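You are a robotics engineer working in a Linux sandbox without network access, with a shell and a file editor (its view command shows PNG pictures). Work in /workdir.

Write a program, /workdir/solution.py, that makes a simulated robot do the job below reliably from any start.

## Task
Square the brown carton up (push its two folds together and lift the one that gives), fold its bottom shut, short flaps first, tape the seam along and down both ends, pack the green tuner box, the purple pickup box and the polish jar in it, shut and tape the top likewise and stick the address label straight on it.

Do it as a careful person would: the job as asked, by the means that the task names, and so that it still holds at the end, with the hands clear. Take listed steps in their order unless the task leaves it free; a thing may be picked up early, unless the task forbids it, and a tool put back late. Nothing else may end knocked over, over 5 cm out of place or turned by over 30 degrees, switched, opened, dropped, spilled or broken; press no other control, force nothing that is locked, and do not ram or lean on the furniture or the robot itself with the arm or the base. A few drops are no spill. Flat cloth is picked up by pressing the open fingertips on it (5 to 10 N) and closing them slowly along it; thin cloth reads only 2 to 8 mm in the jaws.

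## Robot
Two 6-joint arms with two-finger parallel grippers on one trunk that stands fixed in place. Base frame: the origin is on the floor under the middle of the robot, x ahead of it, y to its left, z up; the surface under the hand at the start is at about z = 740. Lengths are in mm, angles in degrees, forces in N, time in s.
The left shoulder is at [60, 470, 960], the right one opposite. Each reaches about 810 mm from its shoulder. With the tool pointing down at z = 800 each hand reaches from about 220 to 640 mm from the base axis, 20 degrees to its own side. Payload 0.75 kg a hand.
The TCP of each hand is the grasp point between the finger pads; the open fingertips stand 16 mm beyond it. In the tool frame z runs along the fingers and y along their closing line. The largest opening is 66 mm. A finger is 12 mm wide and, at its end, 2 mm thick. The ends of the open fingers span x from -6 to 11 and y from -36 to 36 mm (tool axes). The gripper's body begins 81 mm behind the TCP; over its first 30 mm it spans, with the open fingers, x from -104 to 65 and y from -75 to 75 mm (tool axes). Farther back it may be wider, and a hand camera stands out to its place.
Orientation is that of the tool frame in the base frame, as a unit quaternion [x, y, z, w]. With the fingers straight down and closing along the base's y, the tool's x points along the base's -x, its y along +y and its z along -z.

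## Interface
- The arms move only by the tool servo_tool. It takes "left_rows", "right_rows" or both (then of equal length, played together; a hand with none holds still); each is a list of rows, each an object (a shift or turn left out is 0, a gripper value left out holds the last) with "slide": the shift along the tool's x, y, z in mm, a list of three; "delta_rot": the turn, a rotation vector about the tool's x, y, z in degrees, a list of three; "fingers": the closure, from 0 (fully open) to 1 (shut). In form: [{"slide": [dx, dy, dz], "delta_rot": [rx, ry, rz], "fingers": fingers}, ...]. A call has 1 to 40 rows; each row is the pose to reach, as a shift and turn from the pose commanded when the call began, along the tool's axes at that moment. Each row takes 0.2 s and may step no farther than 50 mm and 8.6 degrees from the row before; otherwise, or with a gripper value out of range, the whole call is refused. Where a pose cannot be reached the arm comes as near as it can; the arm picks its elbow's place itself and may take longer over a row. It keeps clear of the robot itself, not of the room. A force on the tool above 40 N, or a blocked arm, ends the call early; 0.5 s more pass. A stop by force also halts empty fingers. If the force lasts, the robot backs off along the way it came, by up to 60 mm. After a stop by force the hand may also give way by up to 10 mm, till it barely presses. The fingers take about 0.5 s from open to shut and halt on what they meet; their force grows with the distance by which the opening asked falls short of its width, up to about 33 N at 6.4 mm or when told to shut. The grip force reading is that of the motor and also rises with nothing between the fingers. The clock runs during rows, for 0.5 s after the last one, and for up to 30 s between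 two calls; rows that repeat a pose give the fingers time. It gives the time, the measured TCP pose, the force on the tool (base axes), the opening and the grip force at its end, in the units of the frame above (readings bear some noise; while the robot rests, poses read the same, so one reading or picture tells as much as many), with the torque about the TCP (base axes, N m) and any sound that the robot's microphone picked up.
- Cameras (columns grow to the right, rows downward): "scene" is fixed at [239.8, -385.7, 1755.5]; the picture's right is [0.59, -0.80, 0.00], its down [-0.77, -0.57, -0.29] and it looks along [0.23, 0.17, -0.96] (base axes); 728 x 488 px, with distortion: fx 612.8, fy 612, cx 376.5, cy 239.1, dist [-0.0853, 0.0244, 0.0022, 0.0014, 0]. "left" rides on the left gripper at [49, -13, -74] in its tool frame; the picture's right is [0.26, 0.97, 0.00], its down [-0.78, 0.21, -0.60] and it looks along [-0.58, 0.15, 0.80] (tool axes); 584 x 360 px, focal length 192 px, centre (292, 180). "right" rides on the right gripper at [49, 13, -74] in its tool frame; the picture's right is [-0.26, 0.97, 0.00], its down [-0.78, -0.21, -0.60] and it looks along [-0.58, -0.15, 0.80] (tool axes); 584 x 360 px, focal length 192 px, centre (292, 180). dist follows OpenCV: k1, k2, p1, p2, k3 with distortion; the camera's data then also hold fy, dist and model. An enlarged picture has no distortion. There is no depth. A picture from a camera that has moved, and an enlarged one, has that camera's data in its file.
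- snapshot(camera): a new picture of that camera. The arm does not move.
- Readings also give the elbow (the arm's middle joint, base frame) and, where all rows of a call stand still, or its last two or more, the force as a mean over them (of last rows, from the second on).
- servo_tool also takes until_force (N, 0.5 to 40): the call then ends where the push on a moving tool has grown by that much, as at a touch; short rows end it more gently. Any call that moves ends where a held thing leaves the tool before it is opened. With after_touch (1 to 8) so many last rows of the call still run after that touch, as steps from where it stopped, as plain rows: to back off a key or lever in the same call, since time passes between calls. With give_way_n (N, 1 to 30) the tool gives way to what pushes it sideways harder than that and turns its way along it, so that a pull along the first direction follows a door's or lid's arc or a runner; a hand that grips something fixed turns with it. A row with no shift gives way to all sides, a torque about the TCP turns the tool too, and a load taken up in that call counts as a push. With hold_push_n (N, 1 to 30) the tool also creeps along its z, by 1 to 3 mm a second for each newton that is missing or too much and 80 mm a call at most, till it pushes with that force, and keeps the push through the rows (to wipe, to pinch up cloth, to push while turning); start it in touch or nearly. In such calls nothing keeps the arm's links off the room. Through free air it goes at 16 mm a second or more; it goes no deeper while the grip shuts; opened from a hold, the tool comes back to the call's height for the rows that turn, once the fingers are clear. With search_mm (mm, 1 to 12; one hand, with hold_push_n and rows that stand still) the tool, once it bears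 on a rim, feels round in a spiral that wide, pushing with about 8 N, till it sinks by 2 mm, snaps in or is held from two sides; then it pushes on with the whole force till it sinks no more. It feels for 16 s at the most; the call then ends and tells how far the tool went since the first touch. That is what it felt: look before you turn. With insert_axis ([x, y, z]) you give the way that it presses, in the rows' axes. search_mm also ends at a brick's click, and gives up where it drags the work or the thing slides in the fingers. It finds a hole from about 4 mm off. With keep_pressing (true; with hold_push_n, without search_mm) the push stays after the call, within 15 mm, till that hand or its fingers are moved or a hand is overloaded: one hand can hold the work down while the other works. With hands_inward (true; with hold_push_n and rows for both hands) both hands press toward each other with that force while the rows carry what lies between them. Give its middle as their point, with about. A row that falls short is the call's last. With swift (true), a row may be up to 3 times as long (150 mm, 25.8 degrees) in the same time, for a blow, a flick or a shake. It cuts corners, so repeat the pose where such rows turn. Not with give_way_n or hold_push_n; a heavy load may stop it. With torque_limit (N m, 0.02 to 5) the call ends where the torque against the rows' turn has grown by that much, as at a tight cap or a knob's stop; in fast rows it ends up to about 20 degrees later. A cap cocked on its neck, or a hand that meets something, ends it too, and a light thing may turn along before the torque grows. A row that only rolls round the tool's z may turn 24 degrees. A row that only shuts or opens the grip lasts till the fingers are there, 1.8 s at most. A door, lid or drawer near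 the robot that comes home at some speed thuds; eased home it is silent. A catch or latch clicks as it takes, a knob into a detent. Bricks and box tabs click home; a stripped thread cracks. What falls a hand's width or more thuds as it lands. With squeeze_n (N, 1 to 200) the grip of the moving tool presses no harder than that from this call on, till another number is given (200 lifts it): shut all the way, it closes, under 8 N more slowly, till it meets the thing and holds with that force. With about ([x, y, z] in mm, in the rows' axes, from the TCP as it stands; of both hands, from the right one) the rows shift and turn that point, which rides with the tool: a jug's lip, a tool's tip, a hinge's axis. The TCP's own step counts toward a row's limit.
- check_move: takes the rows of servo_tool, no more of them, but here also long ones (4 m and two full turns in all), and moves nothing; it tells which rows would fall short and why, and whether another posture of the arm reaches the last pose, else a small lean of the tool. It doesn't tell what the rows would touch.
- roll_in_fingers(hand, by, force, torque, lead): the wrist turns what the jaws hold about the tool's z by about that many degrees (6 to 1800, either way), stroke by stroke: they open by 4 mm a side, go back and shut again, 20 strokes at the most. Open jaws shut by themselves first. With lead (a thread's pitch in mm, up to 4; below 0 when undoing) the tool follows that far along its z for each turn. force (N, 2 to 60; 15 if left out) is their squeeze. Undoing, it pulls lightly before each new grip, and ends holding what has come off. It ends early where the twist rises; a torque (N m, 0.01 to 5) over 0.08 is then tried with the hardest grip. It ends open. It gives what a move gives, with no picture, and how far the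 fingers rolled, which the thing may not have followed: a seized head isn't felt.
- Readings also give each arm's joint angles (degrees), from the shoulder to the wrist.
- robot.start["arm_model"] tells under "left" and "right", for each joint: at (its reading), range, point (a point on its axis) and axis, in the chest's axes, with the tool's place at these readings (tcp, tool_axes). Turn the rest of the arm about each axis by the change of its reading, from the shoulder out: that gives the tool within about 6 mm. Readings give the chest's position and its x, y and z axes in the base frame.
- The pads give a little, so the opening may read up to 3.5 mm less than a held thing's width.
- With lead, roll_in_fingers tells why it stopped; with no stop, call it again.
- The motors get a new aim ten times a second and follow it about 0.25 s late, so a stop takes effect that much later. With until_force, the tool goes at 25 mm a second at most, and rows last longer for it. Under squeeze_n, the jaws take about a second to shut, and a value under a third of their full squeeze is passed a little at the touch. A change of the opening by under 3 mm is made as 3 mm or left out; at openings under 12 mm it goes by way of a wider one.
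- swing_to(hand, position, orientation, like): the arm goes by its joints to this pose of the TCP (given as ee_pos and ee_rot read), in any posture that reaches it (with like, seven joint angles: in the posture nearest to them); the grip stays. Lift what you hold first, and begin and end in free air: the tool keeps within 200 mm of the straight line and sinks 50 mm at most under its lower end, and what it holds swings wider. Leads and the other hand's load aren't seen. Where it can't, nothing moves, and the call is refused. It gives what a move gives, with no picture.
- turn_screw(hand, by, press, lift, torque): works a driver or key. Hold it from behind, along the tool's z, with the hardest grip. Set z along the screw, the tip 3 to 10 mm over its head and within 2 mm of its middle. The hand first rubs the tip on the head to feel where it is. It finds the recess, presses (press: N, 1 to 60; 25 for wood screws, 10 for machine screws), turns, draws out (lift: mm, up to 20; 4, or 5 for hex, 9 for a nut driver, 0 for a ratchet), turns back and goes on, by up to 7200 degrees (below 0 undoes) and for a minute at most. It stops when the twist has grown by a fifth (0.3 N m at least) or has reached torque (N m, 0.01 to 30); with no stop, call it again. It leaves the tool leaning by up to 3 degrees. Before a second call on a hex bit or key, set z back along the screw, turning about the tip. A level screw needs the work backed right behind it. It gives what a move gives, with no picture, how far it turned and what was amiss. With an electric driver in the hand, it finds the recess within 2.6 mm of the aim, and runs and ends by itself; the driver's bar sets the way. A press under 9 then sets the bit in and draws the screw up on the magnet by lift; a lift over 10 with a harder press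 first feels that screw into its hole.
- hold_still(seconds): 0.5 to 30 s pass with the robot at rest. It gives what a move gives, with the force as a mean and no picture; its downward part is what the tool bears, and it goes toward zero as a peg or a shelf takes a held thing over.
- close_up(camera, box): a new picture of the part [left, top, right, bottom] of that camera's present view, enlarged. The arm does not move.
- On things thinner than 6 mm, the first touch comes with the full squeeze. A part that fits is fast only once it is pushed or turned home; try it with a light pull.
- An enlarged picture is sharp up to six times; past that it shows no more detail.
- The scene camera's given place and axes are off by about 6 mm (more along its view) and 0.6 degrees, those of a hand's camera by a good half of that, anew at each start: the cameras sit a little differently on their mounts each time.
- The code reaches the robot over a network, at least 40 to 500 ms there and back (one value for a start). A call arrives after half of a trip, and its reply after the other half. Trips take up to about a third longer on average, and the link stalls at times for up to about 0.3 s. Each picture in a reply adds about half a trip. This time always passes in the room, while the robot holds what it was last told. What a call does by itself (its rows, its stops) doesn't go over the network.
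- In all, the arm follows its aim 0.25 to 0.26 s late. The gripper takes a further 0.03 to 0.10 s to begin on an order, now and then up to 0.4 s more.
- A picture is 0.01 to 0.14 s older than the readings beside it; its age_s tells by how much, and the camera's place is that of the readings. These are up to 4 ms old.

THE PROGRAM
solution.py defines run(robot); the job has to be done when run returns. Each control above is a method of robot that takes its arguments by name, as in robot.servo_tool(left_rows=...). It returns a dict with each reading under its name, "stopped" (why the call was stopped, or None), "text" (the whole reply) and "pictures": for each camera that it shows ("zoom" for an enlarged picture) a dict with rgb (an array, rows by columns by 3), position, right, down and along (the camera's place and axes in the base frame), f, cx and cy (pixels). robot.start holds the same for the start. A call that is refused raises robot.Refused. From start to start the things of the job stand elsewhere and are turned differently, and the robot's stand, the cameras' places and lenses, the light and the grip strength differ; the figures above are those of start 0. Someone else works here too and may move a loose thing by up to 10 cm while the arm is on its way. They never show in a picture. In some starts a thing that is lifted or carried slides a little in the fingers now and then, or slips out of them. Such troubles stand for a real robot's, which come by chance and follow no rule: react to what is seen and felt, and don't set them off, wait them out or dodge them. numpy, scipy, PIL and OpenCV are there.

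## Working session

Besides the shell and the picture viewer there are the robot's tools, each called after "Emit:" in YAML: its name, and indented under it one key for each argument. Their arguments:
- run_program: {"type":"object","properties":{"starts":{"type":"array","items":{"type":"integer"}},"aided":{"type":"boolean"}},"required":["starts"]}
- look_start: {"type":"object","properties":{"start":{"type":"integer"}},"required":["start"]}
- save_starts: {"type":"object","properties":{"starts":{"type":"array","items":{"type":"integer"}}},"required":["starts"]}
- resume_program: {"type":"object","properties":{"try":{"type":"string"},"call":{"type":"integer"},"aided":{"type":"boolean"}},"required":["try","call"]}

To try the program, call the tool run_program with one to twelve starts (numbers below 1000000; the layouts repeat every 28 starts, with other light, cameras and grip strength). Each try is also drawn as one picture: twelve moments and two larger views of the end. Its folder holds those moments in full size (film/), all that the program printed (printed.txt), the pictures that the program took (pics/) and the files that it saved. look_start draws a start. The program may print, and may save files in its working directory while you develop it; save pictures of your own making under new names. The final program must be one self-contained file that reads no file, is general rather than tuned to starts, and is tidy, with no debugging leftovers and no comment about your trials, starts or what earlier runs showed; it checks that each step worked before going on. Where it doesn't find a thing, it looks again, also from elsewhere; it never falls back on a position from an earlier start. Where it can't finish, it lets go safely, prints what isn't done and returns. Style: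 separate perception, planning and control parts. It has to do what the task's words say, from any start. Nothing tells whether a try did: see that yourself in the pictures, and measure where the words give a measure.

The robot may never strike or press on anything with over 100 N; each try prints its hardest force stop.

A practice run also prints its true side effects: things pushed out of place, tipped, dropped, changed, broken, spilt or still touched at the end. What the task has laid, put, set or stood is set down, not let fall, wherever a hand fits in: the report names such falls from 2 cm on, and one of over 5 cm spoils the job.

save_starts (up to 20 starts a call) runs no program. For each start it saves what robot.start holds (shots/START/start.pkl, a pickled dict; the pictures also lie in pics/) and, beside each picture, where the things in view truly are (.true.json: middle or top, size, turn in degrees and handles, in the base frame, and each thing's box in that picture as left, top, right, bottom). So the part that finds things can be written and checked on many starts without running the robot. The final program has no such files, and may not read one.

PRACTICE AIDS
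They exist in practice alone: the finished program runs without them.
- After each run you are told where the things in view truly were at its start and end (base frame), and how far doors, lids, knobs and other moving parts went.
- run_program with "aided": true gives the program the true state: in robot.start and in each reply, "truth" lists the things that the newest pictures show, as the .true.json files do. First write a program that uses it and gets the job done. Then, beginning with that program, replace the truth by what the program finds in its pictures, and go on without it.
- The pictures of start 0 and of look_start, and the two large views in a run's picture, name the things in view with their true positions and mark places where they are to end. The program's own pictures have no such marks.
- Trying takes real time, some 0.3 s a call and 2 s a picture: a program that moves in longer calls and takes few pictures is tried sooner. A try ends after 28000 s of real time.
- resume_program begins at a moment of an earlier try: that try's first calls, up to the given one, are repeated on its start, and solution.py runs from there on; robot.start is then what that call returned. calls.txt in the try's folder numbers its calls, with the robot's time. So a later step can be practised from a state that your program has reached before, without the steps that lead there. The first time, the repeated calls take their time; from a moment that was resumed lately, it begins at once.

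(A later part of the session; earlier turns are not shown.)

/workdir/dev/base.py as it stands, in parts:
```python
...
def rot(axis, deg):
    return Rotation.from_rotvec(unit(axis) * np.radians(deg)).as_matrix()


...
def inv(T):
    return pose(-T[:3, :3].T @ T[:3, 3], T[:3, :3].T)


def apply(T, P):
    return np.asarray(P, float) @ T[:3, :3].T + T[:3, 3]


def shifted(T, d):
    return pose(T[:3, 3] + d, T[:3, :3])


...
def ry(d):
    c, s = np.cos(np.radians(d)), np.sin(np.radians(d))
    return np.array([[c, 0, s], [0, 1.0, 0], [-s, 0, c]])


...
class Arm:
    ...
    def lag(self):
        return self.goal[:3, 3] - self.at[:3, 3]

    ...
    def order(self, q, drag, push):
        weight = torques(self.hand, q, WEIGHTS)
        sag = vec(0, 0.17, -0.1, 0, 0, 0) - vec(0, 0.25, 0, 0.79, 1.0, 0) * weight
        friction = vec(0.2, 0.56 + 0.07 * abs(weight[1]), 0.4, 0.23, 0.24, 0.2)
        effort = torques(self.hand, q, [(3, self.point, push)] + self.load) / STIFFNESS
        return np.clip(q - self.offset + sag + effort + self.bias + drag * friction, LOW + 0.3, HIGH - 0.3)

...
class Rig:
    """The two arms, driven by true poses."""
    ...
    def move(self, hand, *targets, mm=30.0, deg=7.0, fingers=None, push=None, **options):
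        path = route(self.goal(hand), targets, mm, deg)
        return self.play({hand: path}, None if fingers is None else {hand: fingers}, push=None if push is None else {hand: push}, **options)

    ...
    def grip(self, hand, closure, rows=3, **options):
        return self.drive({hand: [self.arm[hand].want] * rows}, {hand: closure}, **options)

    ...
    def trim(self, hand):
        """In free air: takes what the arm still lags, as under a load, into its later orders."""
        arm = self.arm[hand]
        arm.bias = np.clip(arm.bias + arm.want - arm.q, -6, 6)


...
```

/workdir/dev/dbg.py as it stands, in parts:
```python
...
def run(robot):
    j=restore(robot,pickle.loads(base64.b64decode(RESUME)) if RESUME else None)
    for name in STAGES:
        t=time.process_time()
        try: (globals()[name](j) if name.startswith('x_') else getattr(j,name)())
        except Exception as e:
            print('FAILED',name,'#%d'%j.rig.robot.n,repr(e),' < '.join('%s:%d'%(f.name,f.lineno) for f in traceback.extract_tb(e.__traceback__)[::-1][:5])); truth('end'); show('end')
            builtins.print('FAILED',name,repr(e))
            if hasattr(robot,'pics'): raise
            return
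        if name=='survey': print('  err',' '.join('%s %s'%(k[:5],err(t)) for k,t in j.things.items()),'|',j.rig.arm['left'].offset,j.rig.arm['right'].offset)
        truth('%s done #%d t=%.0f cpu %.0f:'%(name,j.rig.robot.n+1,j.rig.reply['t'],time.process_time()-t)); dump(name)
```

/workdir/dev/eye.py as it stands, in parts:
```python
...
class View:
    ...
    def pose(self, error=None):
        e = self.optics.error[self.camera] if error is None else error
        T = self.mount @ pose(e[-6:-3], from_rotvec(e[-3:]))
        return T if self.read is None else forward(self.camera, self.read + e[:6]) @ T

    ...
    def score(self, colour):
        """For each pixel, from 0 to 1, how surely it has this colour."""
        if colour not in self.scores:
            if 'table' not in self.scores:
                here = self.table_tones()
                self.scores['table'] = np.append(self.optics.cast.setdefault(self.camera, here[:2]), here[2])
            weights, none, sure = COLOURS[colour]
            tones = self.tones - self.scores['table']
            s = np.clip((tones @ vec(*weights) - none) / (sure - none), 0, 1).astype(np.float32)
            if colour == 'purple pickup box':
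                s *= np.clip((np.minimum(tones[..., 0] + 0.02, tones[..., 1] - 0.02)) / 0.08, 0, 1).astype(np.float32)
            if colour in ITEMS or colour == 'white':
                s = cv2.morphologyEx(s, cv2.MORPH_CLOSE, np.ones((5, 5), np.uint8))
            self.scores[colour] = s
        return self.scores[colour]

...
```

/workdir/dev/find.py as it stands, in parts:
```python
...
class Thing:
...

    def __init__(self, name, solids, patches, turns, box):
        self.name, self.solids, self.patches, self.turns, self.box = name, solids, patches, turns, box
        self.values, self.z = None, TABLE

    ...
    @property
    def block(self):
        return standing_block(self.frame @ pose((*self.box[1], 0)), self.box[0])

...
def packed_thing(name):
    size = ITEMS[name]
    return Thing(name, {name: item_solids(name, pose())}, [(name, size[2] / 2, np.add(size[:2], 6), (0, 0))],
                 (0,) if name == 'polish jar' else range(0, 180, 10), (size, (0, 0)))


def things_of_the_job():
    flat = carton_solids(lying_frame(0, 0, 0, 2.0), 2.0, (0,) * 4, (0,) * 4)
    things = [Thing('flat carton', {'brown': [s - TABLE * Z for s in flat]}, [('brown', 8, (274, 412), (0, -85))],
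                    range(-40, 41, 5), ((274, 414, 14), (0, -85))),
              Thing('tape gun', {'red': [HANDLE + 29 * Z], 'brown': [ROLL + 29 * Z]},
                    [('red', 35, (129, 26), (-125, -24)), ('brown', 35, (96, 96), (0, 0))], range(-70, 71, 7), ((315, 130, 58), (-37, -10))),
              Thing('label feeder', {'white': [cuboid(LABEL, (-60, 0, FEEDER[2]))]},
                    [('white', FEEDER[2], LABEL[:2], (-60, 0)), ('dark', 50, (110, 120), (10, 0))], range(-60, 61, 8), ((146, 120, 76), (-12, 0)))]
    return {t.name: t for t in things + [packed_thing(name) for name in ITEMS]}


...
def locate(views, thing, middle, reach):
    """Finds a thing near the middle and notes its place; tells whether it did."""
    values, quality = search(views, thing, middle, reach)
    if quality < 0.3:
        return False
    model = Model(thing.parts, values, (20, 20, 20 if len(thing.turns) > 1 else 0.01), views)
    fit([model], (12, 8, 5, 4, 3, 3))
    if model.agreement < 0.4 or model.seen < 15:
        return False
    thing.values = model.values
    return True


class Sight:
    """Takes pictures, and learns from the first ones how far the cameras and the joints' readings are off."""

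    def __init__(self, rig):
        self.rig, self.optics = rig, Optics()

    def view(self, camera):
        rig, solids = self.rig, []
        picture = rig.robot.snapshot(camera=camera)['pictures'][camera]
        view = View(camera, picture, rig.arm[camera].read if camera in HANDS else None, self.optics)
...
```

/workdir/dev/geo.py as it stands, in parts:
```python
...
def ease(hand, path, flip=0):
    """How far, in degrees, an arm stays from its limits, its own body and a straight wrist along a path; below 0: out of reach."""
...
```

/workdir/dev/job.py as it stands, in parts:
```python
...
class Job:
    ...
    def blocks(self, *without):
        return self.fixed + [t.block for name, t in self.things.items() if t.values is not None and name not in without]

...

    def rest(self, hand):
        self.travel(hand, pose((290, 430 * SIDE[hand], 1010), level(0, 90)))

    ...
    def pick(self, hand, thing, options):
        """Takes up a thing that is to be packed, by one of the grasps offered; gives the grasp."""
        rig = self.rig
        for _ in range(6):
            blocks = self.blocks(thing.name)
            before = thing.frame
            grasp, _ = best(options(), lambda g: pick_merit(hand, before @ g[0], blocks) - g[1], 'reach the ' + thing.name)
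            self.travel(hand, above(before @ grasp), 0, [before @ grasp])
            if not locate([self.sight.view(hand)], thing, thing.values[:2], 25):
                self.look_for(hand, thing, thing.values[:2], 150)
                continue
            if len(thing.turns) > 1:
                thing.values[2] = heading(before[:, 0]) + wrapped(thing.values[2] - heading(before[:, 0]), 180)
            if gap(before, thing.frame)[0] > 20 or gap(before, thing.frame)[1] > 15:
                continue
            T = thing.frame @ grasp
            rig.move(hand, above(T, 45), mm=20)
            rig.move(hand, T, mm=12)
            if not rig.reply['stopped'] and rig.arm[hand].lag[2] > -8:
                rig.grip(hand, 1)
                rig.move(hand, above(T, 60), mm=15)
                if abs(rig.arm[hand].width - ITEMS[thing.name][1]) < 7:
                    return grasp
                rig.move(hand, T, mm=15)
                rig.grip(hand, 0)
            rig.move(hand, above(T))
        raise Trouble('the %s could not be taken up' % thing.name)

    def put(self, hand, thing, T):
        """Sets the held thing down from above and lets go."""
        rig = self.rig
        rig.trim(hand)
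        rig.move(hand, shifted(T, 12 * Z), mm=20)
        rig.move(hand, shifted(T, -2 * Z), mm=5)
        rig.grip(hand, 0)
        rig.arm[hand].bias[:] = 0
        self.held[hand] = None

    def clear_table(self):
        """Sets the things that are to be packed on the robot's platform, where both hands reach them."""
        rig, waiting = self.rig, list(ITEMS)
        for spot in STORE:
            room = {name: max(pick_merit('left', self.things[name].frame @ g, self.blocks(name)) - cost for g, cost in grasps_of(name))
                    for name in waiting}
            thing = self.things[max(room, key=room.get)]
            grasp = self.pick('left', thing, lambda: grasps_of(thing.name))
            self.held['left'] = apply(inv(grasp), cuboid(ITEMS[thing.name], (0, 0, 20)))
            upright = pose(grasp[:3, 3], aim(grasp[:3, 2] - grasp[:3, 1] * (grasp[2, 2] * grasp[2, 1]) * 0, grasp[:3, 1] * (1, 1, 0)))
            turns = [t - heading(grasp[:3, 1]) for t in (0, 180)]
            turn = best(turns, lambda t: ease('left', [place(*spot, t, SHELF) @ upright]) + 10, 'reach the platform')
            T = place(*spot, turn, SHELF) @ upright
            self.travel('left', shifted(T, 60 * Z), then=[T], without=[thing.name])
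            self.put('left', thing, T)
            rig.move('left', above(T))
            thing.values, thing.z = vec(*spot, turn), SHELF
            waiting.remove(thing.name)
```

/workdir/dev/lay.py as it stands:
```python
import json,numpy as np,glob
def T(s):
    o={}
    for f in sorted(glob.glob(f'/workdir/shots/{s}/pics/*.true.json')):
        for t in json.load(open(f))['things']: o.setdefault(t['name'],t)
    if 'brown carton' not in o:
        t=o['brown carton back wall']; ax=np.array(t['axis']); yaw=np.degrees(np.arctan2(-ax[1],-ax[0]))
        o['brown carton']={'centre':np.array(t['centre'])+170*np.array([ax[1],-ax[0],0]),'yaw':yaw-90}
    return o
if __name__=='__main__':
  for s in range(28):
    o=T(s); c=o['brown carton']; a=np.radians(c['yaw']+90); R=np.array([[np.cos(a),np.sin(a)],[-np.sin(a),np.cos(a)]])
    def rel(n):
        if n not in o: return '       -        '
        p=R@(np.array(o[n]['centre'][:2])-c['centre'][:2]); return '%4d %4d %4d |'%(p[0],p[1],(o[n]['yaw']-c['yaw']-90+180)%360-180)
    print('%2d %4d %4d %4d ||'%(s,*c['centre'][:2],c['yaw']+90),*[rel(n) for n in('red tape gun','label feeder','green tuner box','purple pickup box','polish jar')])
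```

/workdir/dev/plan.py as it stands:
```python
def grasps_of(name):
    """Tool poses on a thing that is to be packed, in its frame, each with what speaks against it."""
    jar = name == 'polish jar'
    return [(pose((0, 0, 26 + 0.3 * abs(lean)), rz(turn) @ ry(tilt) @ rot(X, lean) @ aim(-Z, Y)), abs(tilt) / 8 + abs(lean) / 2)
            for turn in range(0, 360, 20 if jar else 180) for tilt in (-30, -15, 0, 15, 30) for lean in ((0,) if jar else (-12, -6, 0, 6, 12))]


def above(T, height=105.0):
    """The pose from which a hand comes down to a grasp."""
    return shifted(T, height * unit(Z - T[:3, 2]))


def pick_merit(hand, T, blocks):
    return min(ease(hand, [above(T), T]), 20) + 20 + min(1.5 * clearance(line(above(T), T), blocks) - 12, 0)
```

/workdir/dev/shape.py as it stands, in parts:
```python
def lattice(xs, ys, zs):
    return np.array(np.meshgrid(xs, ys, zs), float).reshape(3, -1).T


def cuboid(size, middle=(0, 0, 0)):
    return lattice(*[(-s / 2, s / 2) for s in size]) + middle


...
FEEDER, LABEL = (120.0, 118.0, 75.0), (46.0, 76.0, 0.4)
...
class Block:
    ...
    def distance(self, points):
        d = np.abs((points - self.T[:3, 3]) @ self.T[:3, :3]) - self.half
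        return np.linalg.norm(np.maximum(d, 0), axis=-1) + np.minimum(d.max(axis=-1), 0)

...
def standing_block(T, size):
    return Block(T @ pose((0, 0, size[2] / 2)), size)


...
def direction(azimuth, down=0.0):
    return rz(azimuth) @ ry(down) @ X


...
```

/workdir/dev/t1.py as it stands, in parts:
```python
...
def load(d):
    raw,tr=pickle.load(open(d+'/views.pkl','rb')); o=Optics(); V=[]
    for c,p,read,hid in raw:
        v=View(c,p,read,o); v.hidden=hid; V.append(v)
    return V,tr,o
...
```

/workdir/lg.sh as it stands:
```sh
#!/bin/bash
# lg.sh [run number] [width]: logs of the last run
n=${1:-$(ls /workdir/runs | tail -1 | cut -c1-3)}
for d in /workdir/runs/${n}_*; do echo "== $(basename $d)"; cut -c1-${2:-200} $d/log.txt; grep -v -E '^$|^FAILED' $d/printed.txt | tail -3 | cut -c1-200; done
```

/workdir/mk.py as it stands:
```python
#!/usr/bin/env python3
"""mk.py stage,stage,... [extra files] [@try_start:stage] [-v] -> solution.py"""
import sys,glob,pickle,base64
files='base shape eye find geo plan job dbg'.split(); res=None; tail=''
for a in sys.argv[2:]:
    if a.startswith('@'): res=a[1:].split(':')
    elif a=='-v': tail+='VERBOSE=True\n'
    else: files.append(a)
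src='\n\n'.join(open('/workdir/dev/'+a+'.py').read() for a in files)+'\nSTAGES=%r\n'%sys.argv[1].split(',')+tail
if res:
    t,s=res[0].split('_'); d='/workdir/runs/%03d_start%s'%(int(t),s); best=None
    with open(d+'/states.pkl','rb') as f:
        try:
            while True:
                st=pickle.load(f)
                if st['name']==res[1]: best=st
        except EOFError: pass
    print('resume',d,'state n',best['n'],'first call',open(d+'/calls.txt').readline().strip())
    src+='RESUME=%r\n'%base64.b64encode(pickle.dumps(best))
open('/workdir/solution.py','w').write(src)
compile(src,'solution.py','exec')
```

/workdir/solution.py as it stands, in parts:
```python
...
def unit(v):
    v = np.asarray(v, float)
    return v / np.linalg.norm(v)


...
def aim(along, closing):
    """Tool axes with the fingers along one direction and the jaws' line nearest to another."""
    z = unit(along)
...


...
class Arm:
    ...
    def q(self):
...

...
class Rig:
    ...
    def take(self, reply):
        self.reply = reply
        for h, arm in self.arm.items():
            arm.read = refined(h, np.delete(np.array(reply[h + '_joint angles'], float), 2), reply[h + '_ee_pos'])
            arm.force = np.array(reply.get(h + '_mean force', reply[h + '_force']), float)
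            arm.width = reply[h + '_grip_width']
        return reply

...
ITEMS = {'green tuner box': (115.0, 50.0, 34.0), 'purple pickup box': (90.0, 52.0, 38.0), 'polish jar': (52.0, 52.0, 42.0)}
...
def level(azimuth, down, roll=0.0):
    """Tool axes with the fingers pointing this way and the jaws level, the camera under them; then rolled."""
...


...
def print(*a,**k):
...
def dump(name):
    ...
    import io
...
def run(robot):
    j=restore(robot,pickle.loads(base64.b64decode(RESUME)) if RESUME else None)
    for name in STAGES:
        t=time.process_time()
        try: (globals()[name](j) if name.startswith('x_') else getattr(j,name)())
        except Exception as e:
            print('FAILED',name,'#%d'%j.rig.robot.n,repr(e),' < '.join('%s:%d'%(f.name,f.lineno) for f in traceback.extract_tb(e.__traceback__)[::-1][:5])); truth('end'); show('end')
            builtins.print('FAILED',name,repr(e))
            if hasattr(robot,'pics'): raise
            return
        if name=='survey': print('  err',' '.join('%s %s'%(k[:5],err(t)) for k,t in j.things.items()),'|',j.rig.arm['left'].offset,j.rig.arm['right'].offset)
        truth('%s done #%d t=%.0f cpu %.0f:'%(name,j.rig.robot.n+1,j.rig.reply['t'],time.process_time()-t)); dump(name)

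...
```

View /workdir/tmp/m.jpg

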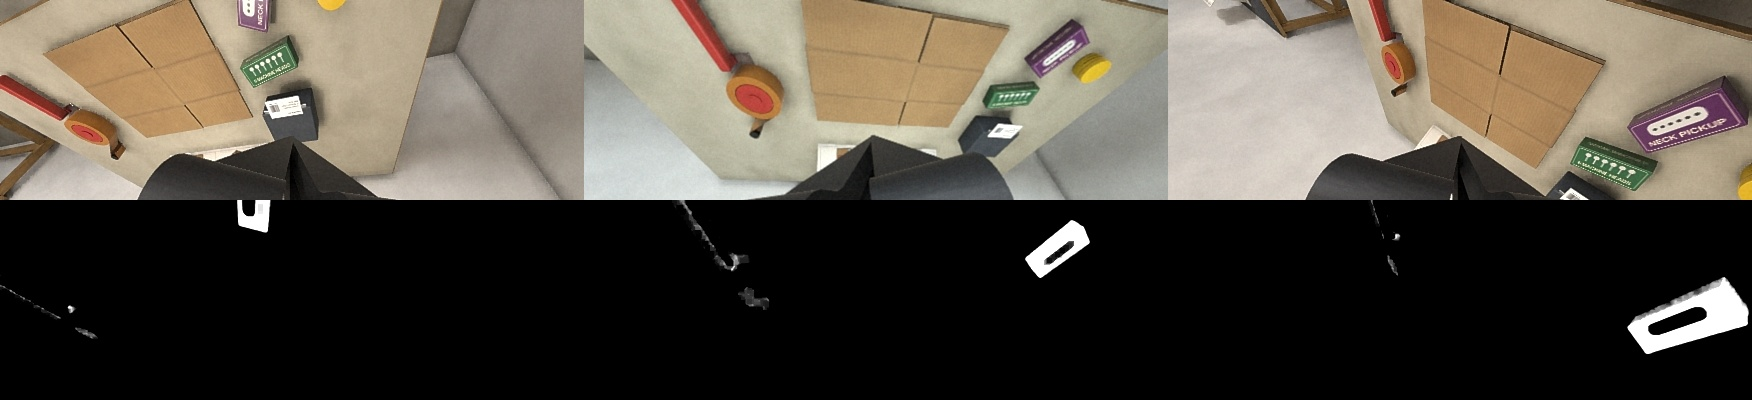

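```bash
cd /workdir; python3 - <<'E'
s=open('dev/eye.py').read()
s=s.replace("""                s = cv2.morphologyEx(s, cv2.MORPH_CLOSE, np.ones((5, 5), np.uint8))
""","""                s = cv2.morphologyEx(s, cv2.MORPH_CLOSE, np.ones((3, 3), np.uint8))
                filled = np.zeros(s.shape, np.uint8)
                for contour in cv2.findContours((s > 0.6).astype(np.uint8), cv2.RETR_EXTERNAL, cv2.CHAIN_APPROX_SIMPLE)[0]:
                    cv2.fillConvexPoly(filled, cv2.convexHull(contour), 1)
                s = np.maximum(s, cv2.erode(filled, np.ones((3, 3), np.uint8)))
""")
open('dev/eye.py','w').write(s)
s=open('dev/find.py').read().replace("quality < 0.3","quality < 0.22"); open('dev/find.py','w').write(s)
s=open('dev/job.py').read()
s=s.replace("if abs(rig.arm[hand].width - ITEMS[thing.name][1]) < 7:","if self.holds(hand, ITEMS[thing.name][1]):")
s=s.replace("""    def rest(self, hand):""","""    def holds(self, hand, width):
        return -6 < self.rig.arm[hand].width - width < 4

    def rest(self, hand):""")
s=s.replace("aim(grasp[:3, 2] - grasp[:3, 1] * (grasp[2, 2] * grasp[2, 1]) * 0, grasp[:3, 1] * (1, 1, 0))","np.array(jaws_level(grasp[:3, :3]))").replace("np.array(jaws_level(grasp[:3, :3]))","jaws_level(grasp[:3, :3])")
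open('dev/job.py','w').write(s)
s=open('dev/plan.py').read()
s+='''

def jaws_level(R):
    """The nearest tool axes in which the jaws close on the level."""
    y = unit(R[:, 1] * (1, 1, 0))
    return aim(R[:, 2] - y * (y @ R[:, 2]), y)
'''
open('dev/plan.py','w').write(s)
E
cat > dry.py <<'E'
#!/usr/bin/env python3
"""dry.py [layouts]: kinematic run with an obliging world"""
import os,sys,json,glob,time; os.chdir('/workdir/tmp')
g={'__name__':'sol'}; exec(open('/workdir/solution.py').read(),g)
np,pickle,base64=g['np'],g['pickle'],g['base64']
LAY=pickle.load(open('/workdir/tmp/layouts.pkl','rb'))
D=pickle.load(open('/workdir/shots/4/start.pkl','rb'))
class Mock:
    def __init__(s):
        s.t=0; s.pics=D['pictures']
        if g['RESUME']:
            st=pickle.loads(base64.b64decode(g['RESUME'])); s.sent={h:st['arms'][h]['sent'] for h in g['HANDS']}; s.q={h:st['arms'][h]['read'] for h in g['HANDS']}
        else:
            s.q={h:np.delete(np.array(D[h+'_joint angles']),2) for h in g['HANDS']}; s.sent={h:g['forward'](h,s.q[h]) for h in g['HANDS']}
        s.start=s.reply()
    def reply(s):
        r={'t':s.t,'stopped':None,'text':'','pictures':dict(s.pics,zoom=s.pics['scene'])}
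        for h in g['HANDS']: r.update({h+'_joint angles':np.insert(s.q[h],2,0),h+'_force':[0,0,0],h+'_torque':[0,0,0],h+'_grip_width':22.0,h+'_ee_pos':g['forward'](h,s.q[h])[:3,3]})
        return r
    def servo_tool(s,**k):
        s.t+=0.2*max(len(k.get(h+'_rows',[])) for h in g['HANDS'])+0.8; return s.reply()
    def snapshot(s,**k): return {k:v for k,v in s.reply().items() if k in('pictures','text','stopped')}
    close_up=snapshot
    def hold_still(s,**k): return s.reply()
_drive=g['Rig'].drive
def drive(self,*a,**k):
    r=_drive(self,*a,**k)
    for h,A in self.arm.items(): A.read=A.want-A.offset; self.robot._r.q[h]=A.read
    return r
g['Rig'].drive=drive
class Blind:
    def __getattr__(s,k): return lambda *a,**kw: None
def locate(views,thing,*a):
    if thing.values is None: thing.values=np.array(LAY[L][thing.name],float)
    return True
g.update(locate=locate,search=lambda v,t,*a:(np.array(LAY[L][t.name],float),1),zoom=lambda *a,**k:None)
g['Sight'].view=lambda s,*a,**k:Blind(); g['Sight'].calibrate=lambda *a:1; g['Job'].holds=lambda *a:True
if os.path.exists('/workdir/dev/dry_more.py'): exec(open('/workdir/dev/dry_more.py').read())
bad=0
for L in (range(28) if sys.argv[1:]==['all'] else [int(a) for a in sys.argv[1:]] or [4]):
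    m=Mock(); t=time.time(); g['_log'].seek(0); g['_log'].truncate()
    try: g['run'](m); print('dry ok',L,'t=%.0f cpu %.0f'%(m.t,time.time()-t),*[l.strip() for l in open('log.txt') if l.startswith('plan')])
    except Exception as e:
        import traceback; bad=1
        print(L,[l for l in open('log.txt') if l.startswith('FAILED')][-1:] if type(e).__name__=='Trouble' else ''.join(traceback.format_exc().splitlines(True)[-8:])[-600:],*[l.strip() for l in open('log.txt') if l.startswith('plan')])
sys.exit(bad)
E
python3 - <<'E'
import json,glob,pickle,numpy as np
out={}
def rz(d): c,s=np.cos(np.radians(d)),np.sin(np.radians(d)); return np.array([[c,-s],[s,c]])
for s in range(28):
    T={}
    for f in glob.glob('/workdir/shots/%d/pics/*.true.json'%s):
        for t in json.load(open(f))['things']: T[t['name']]=t
    L={}
    if 'brown carton' in T: c=T['brown carton']; L['flat carton']=(*c['centre'][:2],c['yaw']+90)
    else: L['flat carton']={3:(454,-214,8),8:(508,-140,-4),10:(427,-159,18),14:(474,-68,5),17:(484,-185,-1),20:(476,-261,12),22:(500,-167,-25),23:(435,-151,6),25:(445,-115,0)}.get(s)
    if L['flat carton'] is None:
        import subprocess; r=[l.split() for l in subprocess.run('python3 /workdir/dev/lay.py',shell=True,capture_output=True,text=True,cwd='/workdir').stdout.splitlines()][s]; L['flat carton']=tuple(map(float,r[1:4]))
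    c=np.array(L['flat carton'][:2],float); y=L['flat carton'][2]
    g=T.get('red tape gun'); L['tape gun']=(*(g['centre'][:2]+rz(g['yaw'])@(36,8)),g['yaw']) if g else (*(c+rz(y*.6)@(55,-430)),y*.6+10)
    f=T.get('label feeder'); L['label feeder']=(*f['centre'][:2],f['yaw']+90) if f else (*(c+rz(y*.6)@(150,250)),y*.6)
    for n in ('green tuner box','purple pickup box','polish jar'): L[n]=(*T[n]['centre'][:2],T[n]['yaw'])
    out[s]=L
pickle.dump(out,open('/workdir/tmp/layouts.pkl','wb'))
E
./mk.py survey,clear_table -v; ./dry.py all | paste - - - - | cut -c1-250
```

```text
dry ok 0 t=139 cpu 1	dry ok 1 t=129 cpu 1	FAILED clear_table Trouble('no way to reach the green tuner box')	2 ["FAILED clear_table #35 Trouble('no way to reach the green tuner box') best:928 < pick:1037 < clear_table:1076 < run:1169\n"]
dry ok 3 t=133 cpu 1	dry ok 4 t=140 cpu 1	dry ok 5 t=138 cpu 1	dry ok 6 t=137 cpu 1
dry ok 7 t=131 cpu 1	dry ok 8 t=134 cpu 1	dry ok 9 t=135 cpu 1	FAILED clear_table Trouble('no way to reach the green tuner box')
10 ["FAILED clear_table #34 Trouble('no way to reach the green tuner box') best:928 < pick:1037 < clear_table:1076 < run:1169\n"]	dry ok 11 t=136 cpu 1	dry ok 12 t=132 cpu 1	dry ok 13 t=131 cpu 1
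dry ok 14 t=137 cpu 1	dry ok 15 t=139 cpu 1	dry ok 16 t=131 cpu 1	dry ok 17 t=130 cpu 1
dry ok 18 t=134 cpu 1	dry ok 19 t=133 cpu 1	dry ok 20 t=136 cpu 1	dry ok 21 t=141 cpu 1
dry ok 22 t=134 cpu 1	dry ok 23 t=135 cpu 1	dry ok 24 t=134 cpu 1	dry ok 25 t=138 cpu 1
FAILED clear_table Trouble('no way to reach the green tuner box')	26 ["FAILED clear_table #34 Trouble('no way to reach the green tuner box') best:928 < pick:1037 < clear_table:1076 < run:1169\n"]	dry ok 27 t=135 cpu 1	
```

```bash
cd /workdir; python3 - <<'E'
s=open('dev/find.py').read()
s=s.replace("turns, box):","turns, boxes):").replace("self.turns, self.box = name, solids, patches, turns, box","self.turns, self.boxes = name, solids, patches, turns, boxes")
s=s.replace("""    def block(self):
        return standing_block(self.frame @ pose((*self.box[1], 0)), self.box[0])""","""    def blocks(self):
        return [standing_block(self.frame @ pose((*middle, 0)), size) for size, middle in self.boxes]""")
s=s.replace("(size, (0, 0)))","[(size, (0, 0))])").replace("((274, 414, 14), (0, -85)))","[((274, 414, 14), (0, -85))])").replace("range(-70, 71, 7), ((315, 130, 58), (-37, -10)))","range(-70, 71, 7),\n                    [((108, 108, 58), (0, 0)), ((140, 26, 48), (-124, -23)), ((70, 60, 58), (85, -46))])").replace("range(-60, 61, 8), ((146, 120, 76), (-12, 0)))","range(-60, 61, 8),\n                    [(FEEDER, (0, 0)), ((46, 76, 77), (-60, 0))])")
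open('dev/find.py','w').write(s)
s=open('dev/job.py').read()
s=s.replace("[t.block for name, t in self.things.items() if t.values is not None and name not in without]","[b for name, t in self.things.items() if t.values is not None and name not in without for b in t.blocks]")
s=s.replace("""                rig.move(hand, above(T, 60), mm=15)
""","""                self.held[hand] = apply(inv(grasp), item_points(thing.name))
                rig.move(hand, *way_up(hand, T, self.held[hand], blocks), mm=15)
""")
s=s.replace("""                rig.grip(hand, 0)
            rig.move(hand, above(T))""","""                rig.grip(hand, 0)
                self.held[hand] = None
            rig.move(hand, above(T))""")
s=s.replace("""            self.held['left'] = apply(inv(grasp), cuboid(ITEMS[thing.name], (0, 0, 20)))
""","")
open('dev/job.py','w').write(s)
s=open('dev/plan.py').read()
s=s.replace("""    return [(pose((0, 0, 26 + 0.3 * abs(lean)), rz(turn) @ ry(tilt) @ rot(X, lean) @ aim(-Z, Y)), abs(tilt) / 8 + abs(lean) / 2)
            for turn in range(0, 360, 20 if jar else 180) for tilt in (-30, -15, 0, 15, 30) for lean in ((0,) if jar else (-12, -6, 0, 6, 12))]
""","""    return [(pose((along, 0, 26 + 0.3 * abs(lean)), rz(turn) @ ry(tilt) @ rot(X, lean) @ aim(-Z, Y)), abs(tilt) / 8 + abs(lean) / 2 + abs(along) / 6)
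            for turn in range(0, 360, 20 if jar else 180) for tilt in (-30, -15, 0, 15, 30)
            for lean in ((0,) if jar else (-10, -5, 0, 5, 10)) for along in ((0,) if jar else (-28, 0, 28))]


def item_points(name):
    length, width, height = ITEMS[name]
    return lattice(np.linspace(-length / 2, length / 2, 5), (-width / 2, width / 2), (0, height))


def way_up(hand, T, held, blocks):
    \"\"\"Poses that lift a thing, first out from under whatever stands too near.\"\"\"
    ways = [[shifted(T, (*side, z)) for z in (12, 85)] for side in [(0, 0)] + [25 * direction(a)[:2] for a in range(0, 360, 45)]]
    return max(ways, key=lambda way: min(min(b.distance(apply(way[0], held)).min() for b in blocks), 12) + min(ease(hand, way), 10))
""")
open('dev/plan.py','w').write(s)
E
./mk.py survey,clear_table -v; ./dry.py all | grep -v 'dry ok'
```

```text
FAILED clear_table Trouble('no way to reach the green tuner box')
10 ["FAILED clear_table #35 Trouble('no way to reach the green tuner box') best:930 < pick:1051 < clear_table:1092 < run:1184\n"]
```

```bash
cd /workdir; cat > sim.sh <<'E'
#!/bin/bash
cd /workdir/tmp; python3 -c "
exec(open('/workdir/solution.py').read())
from builtins import print
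np.set_printoptions(precision=0,suppress=True)
LAY=pickle.load(open('layouts.pkl','rb'))
$1"
E
./sim.sh "print(LAY[10])
import json,glob
print([ (t['name'],t['centre']) for f in glob.glob('/workdir/shots/10/pics/*.true.json') for t in json.load(open(f))['things'] if 'label' in t['name']])"
```

```text
{'flat carton': (427.0, -159.0, 18.0), 'tape gun': (np.float64(561.5997640619395), np.float64(-571.0775455111213), 20.799999999999997), 'label feeder': (np.float64(527.4977589628721), np.float64(114.67900987003088), 10.799999999999999), 'green tuner box': (531.0, 81.0, -4.0), 'purple pickup box': (401.0, 140.0, 166.0), 'polish jar': (440.0, 247.0, 124.0)}
[('address label', [507.0, 205.0, 815.0]), ('address label', [507.0, 205.0, 815.0]), ('address label', [507.0, 205.0, 815.0])]
```

Emit:
run_program:
  starts: [102,110,138]
  aided: true

```text
start 102: the program crashed; ended at 164 s after 90 calls; force stops 0; side effects: pc tuners is still touched; picture: runs/051_start102/film.png
truly, at the start (base frame, mm): brown carton middle [384.0, -204.0, 742.0], turned -89.0 degrees; green tuner box middle [342.0, 198.0, 757.0], turned -109.0 degrees; brown carton inside top [339.0, -205.0, 828.0], turned -89.0 degrees; purple pickup box middle [303.0, -5.0, 759.0], turned 116.0 degrees; polish jar middle [432.0, 168.0, 761.0], turned 179.0 degrees; address label middle [392.0, 16.0, 815.0], turned -101.0 degrees; label feeder middle [451.0, 5.0, 777.0], turned -101.0 degrees; brown carton back wall middle [387.0, -374.0, 752.0], turned to 178.0 degrees (shut 90.0, open 0.0); brown carton back top flap middle [481.0, -372.0, 752.0], turned to 0.0 degrees (shut 90.0, open 0.0); brown carton back bottom flap middle [293.0, -375.0, 752.0], turned to 0.0 degrees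 (shut 90.0, open 0.0); brown carton left wall middle [383.0, -169.0, 749.0], turned to 2.0 degrees (shut 90.0, open 0.0); brown carton left bottom flap middle [294.0, -170.0, 749.0], turned to 0.0 degrees (shut 90.0, open 0.0); brown carton front top flap middle [478.0, -203.0, 742.0], turned to 0.0 degrees (shut 90.0, open 0.0); brown carton left top flap middle [473.0, -167.0, 749.0], turned to 0.0 degrees (shut 90.0, open 0.0); brown carton front bottom flap middle [290.0, -206.0, 742.0], turned to 0.0 degrees (shut 90.0, open 0.0); leaflet middle [698.0, -178.0, 873.0], turned -90.0 degrees
truly, at the end (base frame, mm): green tuner box middle [-96.0, -4.0, 850.0], turned 90.0 degrees; brown carton inside top [339.0, -205.0, 828.0], turned -89.0 degrees; purple pickup box middle [303.0, -5.0, 759.0], turned 116.0 degrees; polish jar middle [432.0, 168.0, 761.0], turned 179.0 degrees; address label middle [392.0, 16.0, 815.0], turned -101.0 degrees; label feeder middle [451.0, 5.0, 777.0], turned -101.0 degrees; brown carton left top flap middle [473.0, -167.0, 749.0], turned to 0.0 degrees (shut 90.0, open 0.0); brown carton left wall middle [383.0, -169.0, 749.0], turned to 2.0 degrees (shut 90.0, open 0.0); red tape gun middle [400.0, -663.0, 769.0], turned 15.0 degrees; brown carton left bottom flap middle [294.0, -170.0, 749.0], turned to 0.0 degrees (shut 90.0, open 0.0); brown carton front top flap middle [478.0, -203.0, 742.0], turned to 0.0 degrees (shut 90.0, open 0.0); brown carton back bottom flap middle [293.0, -375.0, 752.0], turned to 0.0 degrees (shut 90.0, open 0.0); brown carton back wall middle [387.0, -374.0, 752.0], turned to 178.0 degrees (shut 90.0, open 0.0); brown carton front bottom flap middle [290.0, -206.0, 742.0], turned to 0.0 degrees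 (shut 90.0, open 0.0); leaflet middle [698.0, -178.0, 873.0], turned -90.0 degrees; brown carton back top flap middle [481.0, -372.0, 752.0], turned to 0.0 degrees (shut 90.0, open 0.0)
truly, parts that move: brown carton back wall turns from 90 (shut) to 0 (open) degrees: 178 at the start, 178 to 178 on the way, 178 at the end; brown carton back top flap turns from 90 (shut) to 0 (open) degrees: 0 at the start, 0 to 0 on the way, 0 at the end; brown carton back bottom flap turns from 90 (shut) to 0 (open) degrees: 0 at the start, 0 to 0 on the way, 0 at the end; brown carton left wall turns from 90 (shut) to 0 (open) degrees: 2 at the start, 2 to 2 on the way, 2 at the end; brown carton left bottom flap turns from 90 (shut) to 0 (open) degrees: 0 at the start, 0 to 0 on the way, 0 at the end; brown carton front top flap turns from 90 (shut) to 0 (open) degrees: 0 at the start, 0 to 0 on the way, 0 at the end; brown carton left top flap turns from 90 (shut) to 0 (open) degrees: 0 at the start, 0 to 0 on the way, 0 at the end; brown carton front bottom flap turns from 90 (shut) to 0 (open) degrees: 0 at the start, 0 to 0 on the way, 0 at the end
FAILED clear_table Trouble('the polish jar could not be taken up')
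Traceback (most recent call last):
  File "solution.py", line 1184, in run
    try: (globals()[name](j) if name.startswith('x_') else getattr(j,name)())
                                                           ~~~~~~~~~~~~~~~^^
  File "solution.py", line 1092, in clear_table
    grasp = self.pick('left', thing, lambda: grasps_of(thing.name))
  File "solution.py", line 1073, in pick
    raise Trouble('the %s could not be taken up' % thing.name)
<run_path>.Trouble: the polish jar could not be taken up

start 110: the program crashed; ended at 120 s after 59 calls; force stops 0; side effects: none; picture: runs/051_start110/film.png
truly, at the start (base frame, mm): brown carton middle [505.0, -252.0, 742.0], turned -103.0 degrees; green tuner box middle [521.0, -6.0, 757.0], turned -76.0 degrees; brown carton inside top [461.0, -242.0, 828.0], turned -103.0 degrees; purple pickup box middle [413.0, 15.0, 759.0], turned -91.0 degrees; polish jar middle [426.0, 179.0, 761.0], turned -40.0 degrees; address label middle [577.0, 8.0, 815.0], turned -87.0 degrees; brown carton front bottom flap middle [413.0, -231.0, 742.0], turned to 0.0 degrees (shut 90.0, open 0.0); brown carton left bottom flap middle [425.0, -197.0, 749.0], turned to 0.0 degrees (shut 90.0, open 0.0); brown carton left wall middle [513.0, -218.0, 749.0], turned to 2.0 degrees (shut 90.0, open 0.0); brown carton back bottom flap middle [375.0, -396.0, 752.0], turned to 0.0 degrees (shut 90.0, open 0.0); brown carton back wall middle [466.0, -417.0, 752.0], turned to 178.0 degrees (shut 90.0, open 0.0); brown carton right bottom flap middle [371.0, -431.0, 745.0], turned to -0.0 degrees (shut 90.0, open 0.0); brown carton left top flap middle [600.0, -238.0, 749.0], turned to 0.0 degrees (shut 90.0, open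 0.0); brown carton front top flap middle [596.0, -273.0, 742.0], turned to 0.0 degrees (shut 90.0, open 0.0); brown carton back top flap middle [558.0, -439.0, 752.0], turned to 0.0 degrees (shut 90.0, open 0.0); label feeder middle [637.0, 11.0, 777.0], turned -87.0 degrees
truly, at the end (base frame, mm): brown carton middle [505.0, -252.0, 742.0], turned -103.0 degrees; green tuner box middle [521.0, -6.0, 757.0], turned -76.0 degrees; brown carton inside top [461.0, -242.0, 828.0], turned -103.0 degrees; purple pickup box middle [413.0, 15.0, 759.0], turned -91.0 degrees; polish jar middle [426.0, 179.0, 761.0], turned -40.0 degrees; address label middle [577.0, 8.0, 815.0], turned -87.0 degrees; label feeder middle [637.0, 11.0, 777.0], turned -87.0 degrees; brown carton right bottom flap middle [371.0, -431.0, 745.0], turned to -0.0 degrees (shut 90.0, open 0.0); brown carton left bottom flap middle [425.0, -197.0, 749.0], turned to 0.0 degrees (shut 90.0, open 0.0); brown carton back bottom flap middle [375.0, -396.0, 752.0], turned to 0.0 degrees (shut 90.0, open 0.0); brown carton back wall middle [466.0, -417.0, 752.0], turned to 178.0 degrees (shut 90.0, open 0.0); red tape gun middle [489.0, -666.0, 769.0], turned 3.0 degrees; brown carton left wall middle [513.0, -218.0, 749.0], turned to 2.0 degrees (shut 90.0, open 0.0); brown carton front bottom flap middle [413.0, -231.0, 742.0], turned to 0.0 degrees (shut 90.0, open 0.0)
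truly, parts that move: brown carton front bottom flap turns from 90 (shut) to 0 (open) degrees: 0 at the start, 0 to 0 on the way, 0 at the end; brown carton left bottom flap turns from 90 (shut) to 0 (open) degrees: 0 at the start, 0 to 0 on the way, 0 at the end; brown carton left wall turns from 90 (shut) to 0 (open) degrees: 2 at the start, 2 to 2 on the way, 2 at the end; brown carton back bottom flap turns from 90 (shut) to 0 (open) degrees: 0 at the start, 0 to 0 on the way, 0 at the end; brown carton back wall turns from 90 (shut) to 0 (open) degrees: 178 at the start, 178 to 178 on the way, 178 at the end; brown carton right bottom flap turns from 90 (shut) to 0 (open) degrees: -0 at the start, -0 to -0 on the way, -0 at the end; brown carton left top flap turns from 90 (shut) to 0 (open) degrees: 0 at the start, 0 to 0 on the way, 0 at the end; brown carton front top flap turns from 90 (shut) to 0 (open) degrees: 0 at the start, 0 to 0 on the way, 0 at the end
FAILED clear_table Trouble('the polish jar could not be taken up')
Traceback (most recent call last):
  File "solution.py", line 1184, in run
    try: (globals()[name](j) if name.startswith('x_') else getattr(j,name)())
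                                                           ~~~~~~~~~~~~~~~^^
  File "solution.py", line 1092, in clear_table
    grasp = self.pick('left', thing, lambda: grasps_of(thing.name))
  File "solution.py", line 1073, in pick
    raise Trouble('the %s could not be taken up' % thing.name)
<run_path>.Trouble: the polish jar could not be taken up

start 138: the program crashed; ended at 104 s after 59 calls; force stops 0; side effects: none; picture: runs/051_start138/film.png
truly, at the start (base frame, mm): green tuner box middle [521.0, -6.0, 757.0], turned -76.0 degrees; brown carton inside top [461.0, -242.0, 828.0], turned -103.0 degrees; purple pickup box middle [413.0, 15.0, 759.0], turned -91.0 degrees; polish jar middle [426.0, 179.0, 761.0], turned -40.0 degrees; address label middle [577.0, 8.0, 815.0], turned -87.0 degrees; brown carton back wall middle [466.0, -417.0, 752.0], turned to 178.0 degrees (shut 90.0, open 0.0); brown carton back bottom flap middle [375.0, -396.0, 752.0], turned to 0.0 degrees (shut 90.0, open 0.0); brown carton back top flap middle [558.0, -439.0, 752.0], turned to 0.0 degrees (shut 90.0, open 0.0); brown carton left wall middle [513.0, -218.0, 749.0], turned to 2.0 degrees (shut 90.0, open 0.0); brown carton front bottom flap middle [413.0, -231.0, 742.0], turned to 0.0 degrees (shut 90.0, open 0.0); brown carton left bottom flap middle [425.0, -197.0, 749.0], turned to 0.0 degrees (shut 90.0, open 0.0); brown carton front top flap middle [596.0, -273.0, 742.0], turned to 0.0 degrees (shut 90.0, open 0.0); brown carton left top flap middle [600.0, -238.0, 749.0], turned to 0.0 degrees (shut 90.0, open 0.0); red tape gun middle [489.0, -666.0, 769.0], turned 3.0 degrees
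truly, at the end (base frame, mm): green tuner box middle [521.0, -6.0, 757.0], turned -76.0 degrees; brown carton inside top [461.0, -242.0, 828.0], turned -103.0 degrees; purple pickup box middle [413.0, 15.0, 759.0], turned -91.0 degrees; polish jar middle [426.0, 179.0, 761.0], turned -40.0 degrees; address label middle [577.0, 8.0, 815.0], turned -87.0 degrees; label feeder middle [637.0, 11.0, 777.0], turned -87.0 degrees; brown carton left bottom flap middle [425.0, -197.0, 749.0], turned to 0.0 degrees (shut 90.0, open 0.0); brown carton back bottom flap middle [375.0, -396.0, 752.0], turned to 0.0 degrees (shut 90.0, open 0.0); brown carton back wall middle [466.0, -417.0, 752.0], turned to 178.0 degrees (shut 90.0, open 0.0); red tape gun middle [489.0, -666.0, 769.0], turned 3.0 degrees; brown carton left wall middle [513.0, -218.0, 749.0], turned to 2.0 degrees (shut 90.0, open 0.0); brown carton front bottom flap middle [413.0, -231.0, 742.0], turned to 0.0 degrees (shut 90.0, open 0.0)
truly, parts that move: brown carton back wall turns from 90 (shut) to 0 (open) degrees: 178 at the start, 178 to 178 on the way, 178 at the end; brown carton back bottom flap turns from 90 (shut) to 0 (open) degrees: 0 at the start, 0 to 0 on the way, 0 at the end; brown carton back top flap turns from 90 (shut) to 0 (open) degrees: 0 at the start, 0 to 0 on the way, 0 at the end; brown carton left wall turns from 90 (shut) to 0 (open) degrees: 2 at the start, 2 to 2 on the way, 2 at the end; brown carton front bottom flap turns from 90 (shut) to 0 (open) degrees: 0 at the start, 0 to 0 on the way, 0 at the end; brown carton left bottom flap turns from 90 (shut) to 0 (open) degrees: 0 at the start, 0 to 0 on the way, 0 at the end; brown carton front top flap turns from 90 (shut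) to 0 (open) degrees: 0 at the start, 0 to 0 on the way, 0 at the end; brown carton left top flap turns from 90 (shut) to 0 (open) degrees: 0 at the start, 0 to 0 on the way, 0 at the end
FAILED clear_table Trouble('the polish jar could not be taken up')
Traceback (most recent call last):
  File "solution.py", line 1184, in run
    try: (globals()[name](j) if name.startswith('x_') else getattr(j,name)())
                                                           ~~~~~~~~~~~~~~~^^
  File "solution.py", line 1092, in clear_table
    grasp = self.pick('left', thing, lambda: grasps_of(thing.name))
  File "solution.py", line 1073, in pick
    raise Trouble('the %s could not be taken up' % thing.name)
<run_path>.Trouble: the polish jar could not be taken up
```

```bash
cd /workdir; sed -i "s/if hasattr(robot,'pics'): raise/if type(robot).__name__=='Mock': raise/" dev/dbg.py; ./lg.sh 051 150 | grep -v -E 'raise|File|run_path' | uniq -f3 | head -40; ls runs/051_start102/pics | tail -22 | grep png | tr '\n' ' '; cat dev/mont.py; python3 dev/mont.py runs/051_start102 3 584 left 2>&1 | tail -1
```

```text
== 051_start102
   locate #27 tape gun True -2,0,1
   locate #27 label feeder True 0,1,0
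   locate #27 green tuner box True 0,2,2
   locate #27 purple pickup box True -1,1,0
   locate #27 polish jar True 0,1,0
  err flat  -2,1,0 tape  -1,1,1 label -2,2,0 green -1,3,0 purpl -3,2,0 polis -1,2,0 | [ 0.7 -0.1  0.2 -1.9 -0.5  4.8] [ 0.   0.3 -0.2  0.5 -0.1 -2. ]
     ~ survey done #28 t=71 cpu 3: C 384,-204,742 y-89.0 t0; wall 2
   locate #30 green tuner box True 0,1,0
   locate #40 green tuner box True 0,0,0
   locate #45 green tuner box True 0,1,0
   locate #61 polish jar True 0,1,0
   locate #66 polish jar True -1,1,0
   locate #71 polish jar True 0,1,0
   locate #81 polish jar True -1,1,0
   locate #86 polish jar True 0,1,0
FAILED clear_table #89 Trouble('the polish jar could not be taken up') pick:1073 < clear_table:1092 < run:1184
     ~ end wall 2
[end] #90 t=164 | L 433,169,866 lag -1,0,-11 F -1,0,-8 w 66 | R 311,-550,1105 lag 0,2,-3 F 0,0,-1 w 66
== 051_start110
   locate #27 tape gun True -5,-3,0
   locate #27 label feeder True -2,-2,0
   locate #27 green tuner box True 0,-3,2
   locate #27 purple pickup box True -1,1,1
   locate #27 polish jar True 2,0,0
  err flat  -2,-2,-1 tape  -3,-3,1 label -1,-1,0 green 0,0,1 purpl -1,2,1 polis -1,0,0 | [-0.3 -0.2  0.2  1.  -0.5  4.4] [-0.6  0.1 -0.3  0.8  0.9 -3.
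     ~ survey done #28 t=72 cpu 2: C 505,-252,742 y-103.0 t0; wall 2
   locate #30 polish jar True -1,0,0
FAILED clear_table #58 Trouble('the polish jar could not be taken up') pick:1073 < clear_table:1092 < run:1184
     ~ end C 505,-252,742 y-103.0 t0; wall 2
[end] #59 t=119 | L 427,178,865 lag -2,1,-10 F 0,0,-7 w 66 | R 307,-550,1104 lag 0,1,-1 F -1,1,0 w 66
== 051_start138
   locate #27 tape gun True -4,-3,1
   locate #27 label feeder True -2,-2,-1
   locate #27 green tuner box True -2,-1,1
   locate #27 purple pickup box True -2,0,0
   locate #27 polish jar True -2,-1,0
  err flat  -3,-2,-1 tape  -4,-3,1 label -2,-2,-1 green -1,0,1 purpl -1,1,0 polis -1,0,0 | [-0.1 -0.5  0.4  1.  -0.5  4.9] [-0.6  0.1 -0.2  0.8  0.8 -
     ~ survey done #28 t=66 cpu 2: C 505,-252,742 y-103.0 t0; wall 2
   locate #30 polish jar True -1,0,0
045_left.png 051_left.png 057_left.png 063_left.png 077_left.png 082_left.png 088_left.png 094_left.png 100_left.png 105_left.png 110_scene.png import sys,glob,cv2,numpy as np,os
# usage: mont.py rundir [cols] [width] [filter...]
d=sys.argv[1]; d=d if os.path.isdir(d) else sorted(glob.glob('/workdir/runs/%03d_*'%int(d)))[0] if d!='last' else sorted(glob.glob('/workdir/runs/*'))[-1]
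cols=int(sys.argv[2]); w=int(sys.argv[3]); sel=sys.argv[4:]
fs=[f for f in sorted(glob.glob(d+'/pics/*.png')) if not os.path.basename(f).startswith('000')]
if sel:
    out=[]
    for s in sel:
        if ':' in s: out+=fs[slice(*[int(a) if a else None for a in s.split(':')])]
        else: out+=[f for f in fs if s in os.path.basename(f)]
    fs=out
h=int(w*0.66); ims=[]
for f in fs:
    im=cv2.imread(f); k=min(w/im.shape[1],h/im.shape[0]); im=cv2.resize(im,None,fx=k,fy=k,interpolation=cv2.INTER_AREA)
    im=(255*(im/255.)**0.75).astype(np.uint8)
    c=np.zeros((h,w,3),np.uint8); c[:im.shape[0],:im.shape[1]]=im[:h,:w]
    cv2.putText(c,os.path.basename(f)[:-4],(5,18),0,0.55,(0,255,255),1); ims.append(c)
while len(ims)%cols: ims.append(np.zeros_like(ims[0]))
cv2.imwrite('/workdir/tmp/m.jpg',np.vstack([np.hstack(ims[i:i+cols]) for i in range(0,len(ims),cols)]),[1,88]); print(d,len(fs))
runs/051_start102 17
```

```bash
cd /workdir; cat >> dev/dbg.py <<'E'
_moves=open('moves.pkl','wb'); _drive=Rig.drive
def _d(self,joints,*a,**k):
    r=_drive(self,joints,*a,**k)
    for h in joints:
        A=self.arm[h]
        if not r['stopped']: pickle.dump(dict(h=h,want=A.want,drag=A.drag,q=A.q,read=A.read,cmd=A.order(A.want,A.drag,A.push),push=A.push,F=A.force,w=A.width,n=self.robot.n,step=joints[h][-1]-joints[h][-2] if len(joints[h])>1 else 0*A.want),_moves); _moves.flush()
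    return r
Rig.drive=_d
E
python3 - <<'E'
s=open('/workdir/dev/job.py').read()
s=s.replace("""            rig.move(hand, T, mm=12)
            if not rig.reply['stopped'] and rig.arm[hand].lag[2] > -8:""","""            rig.trim(hand)
            rig.move(hand, T, mm=12)
            if not rig.reply['stopped'] and rig.arm[hand].lag[2] > -8:""")
open('/workdir/dev/job.py','w').write(s)
E
./mk.py survey,clear_table; ./dry.py
```

```text
dry ok 4 t=141 cpu 2
```

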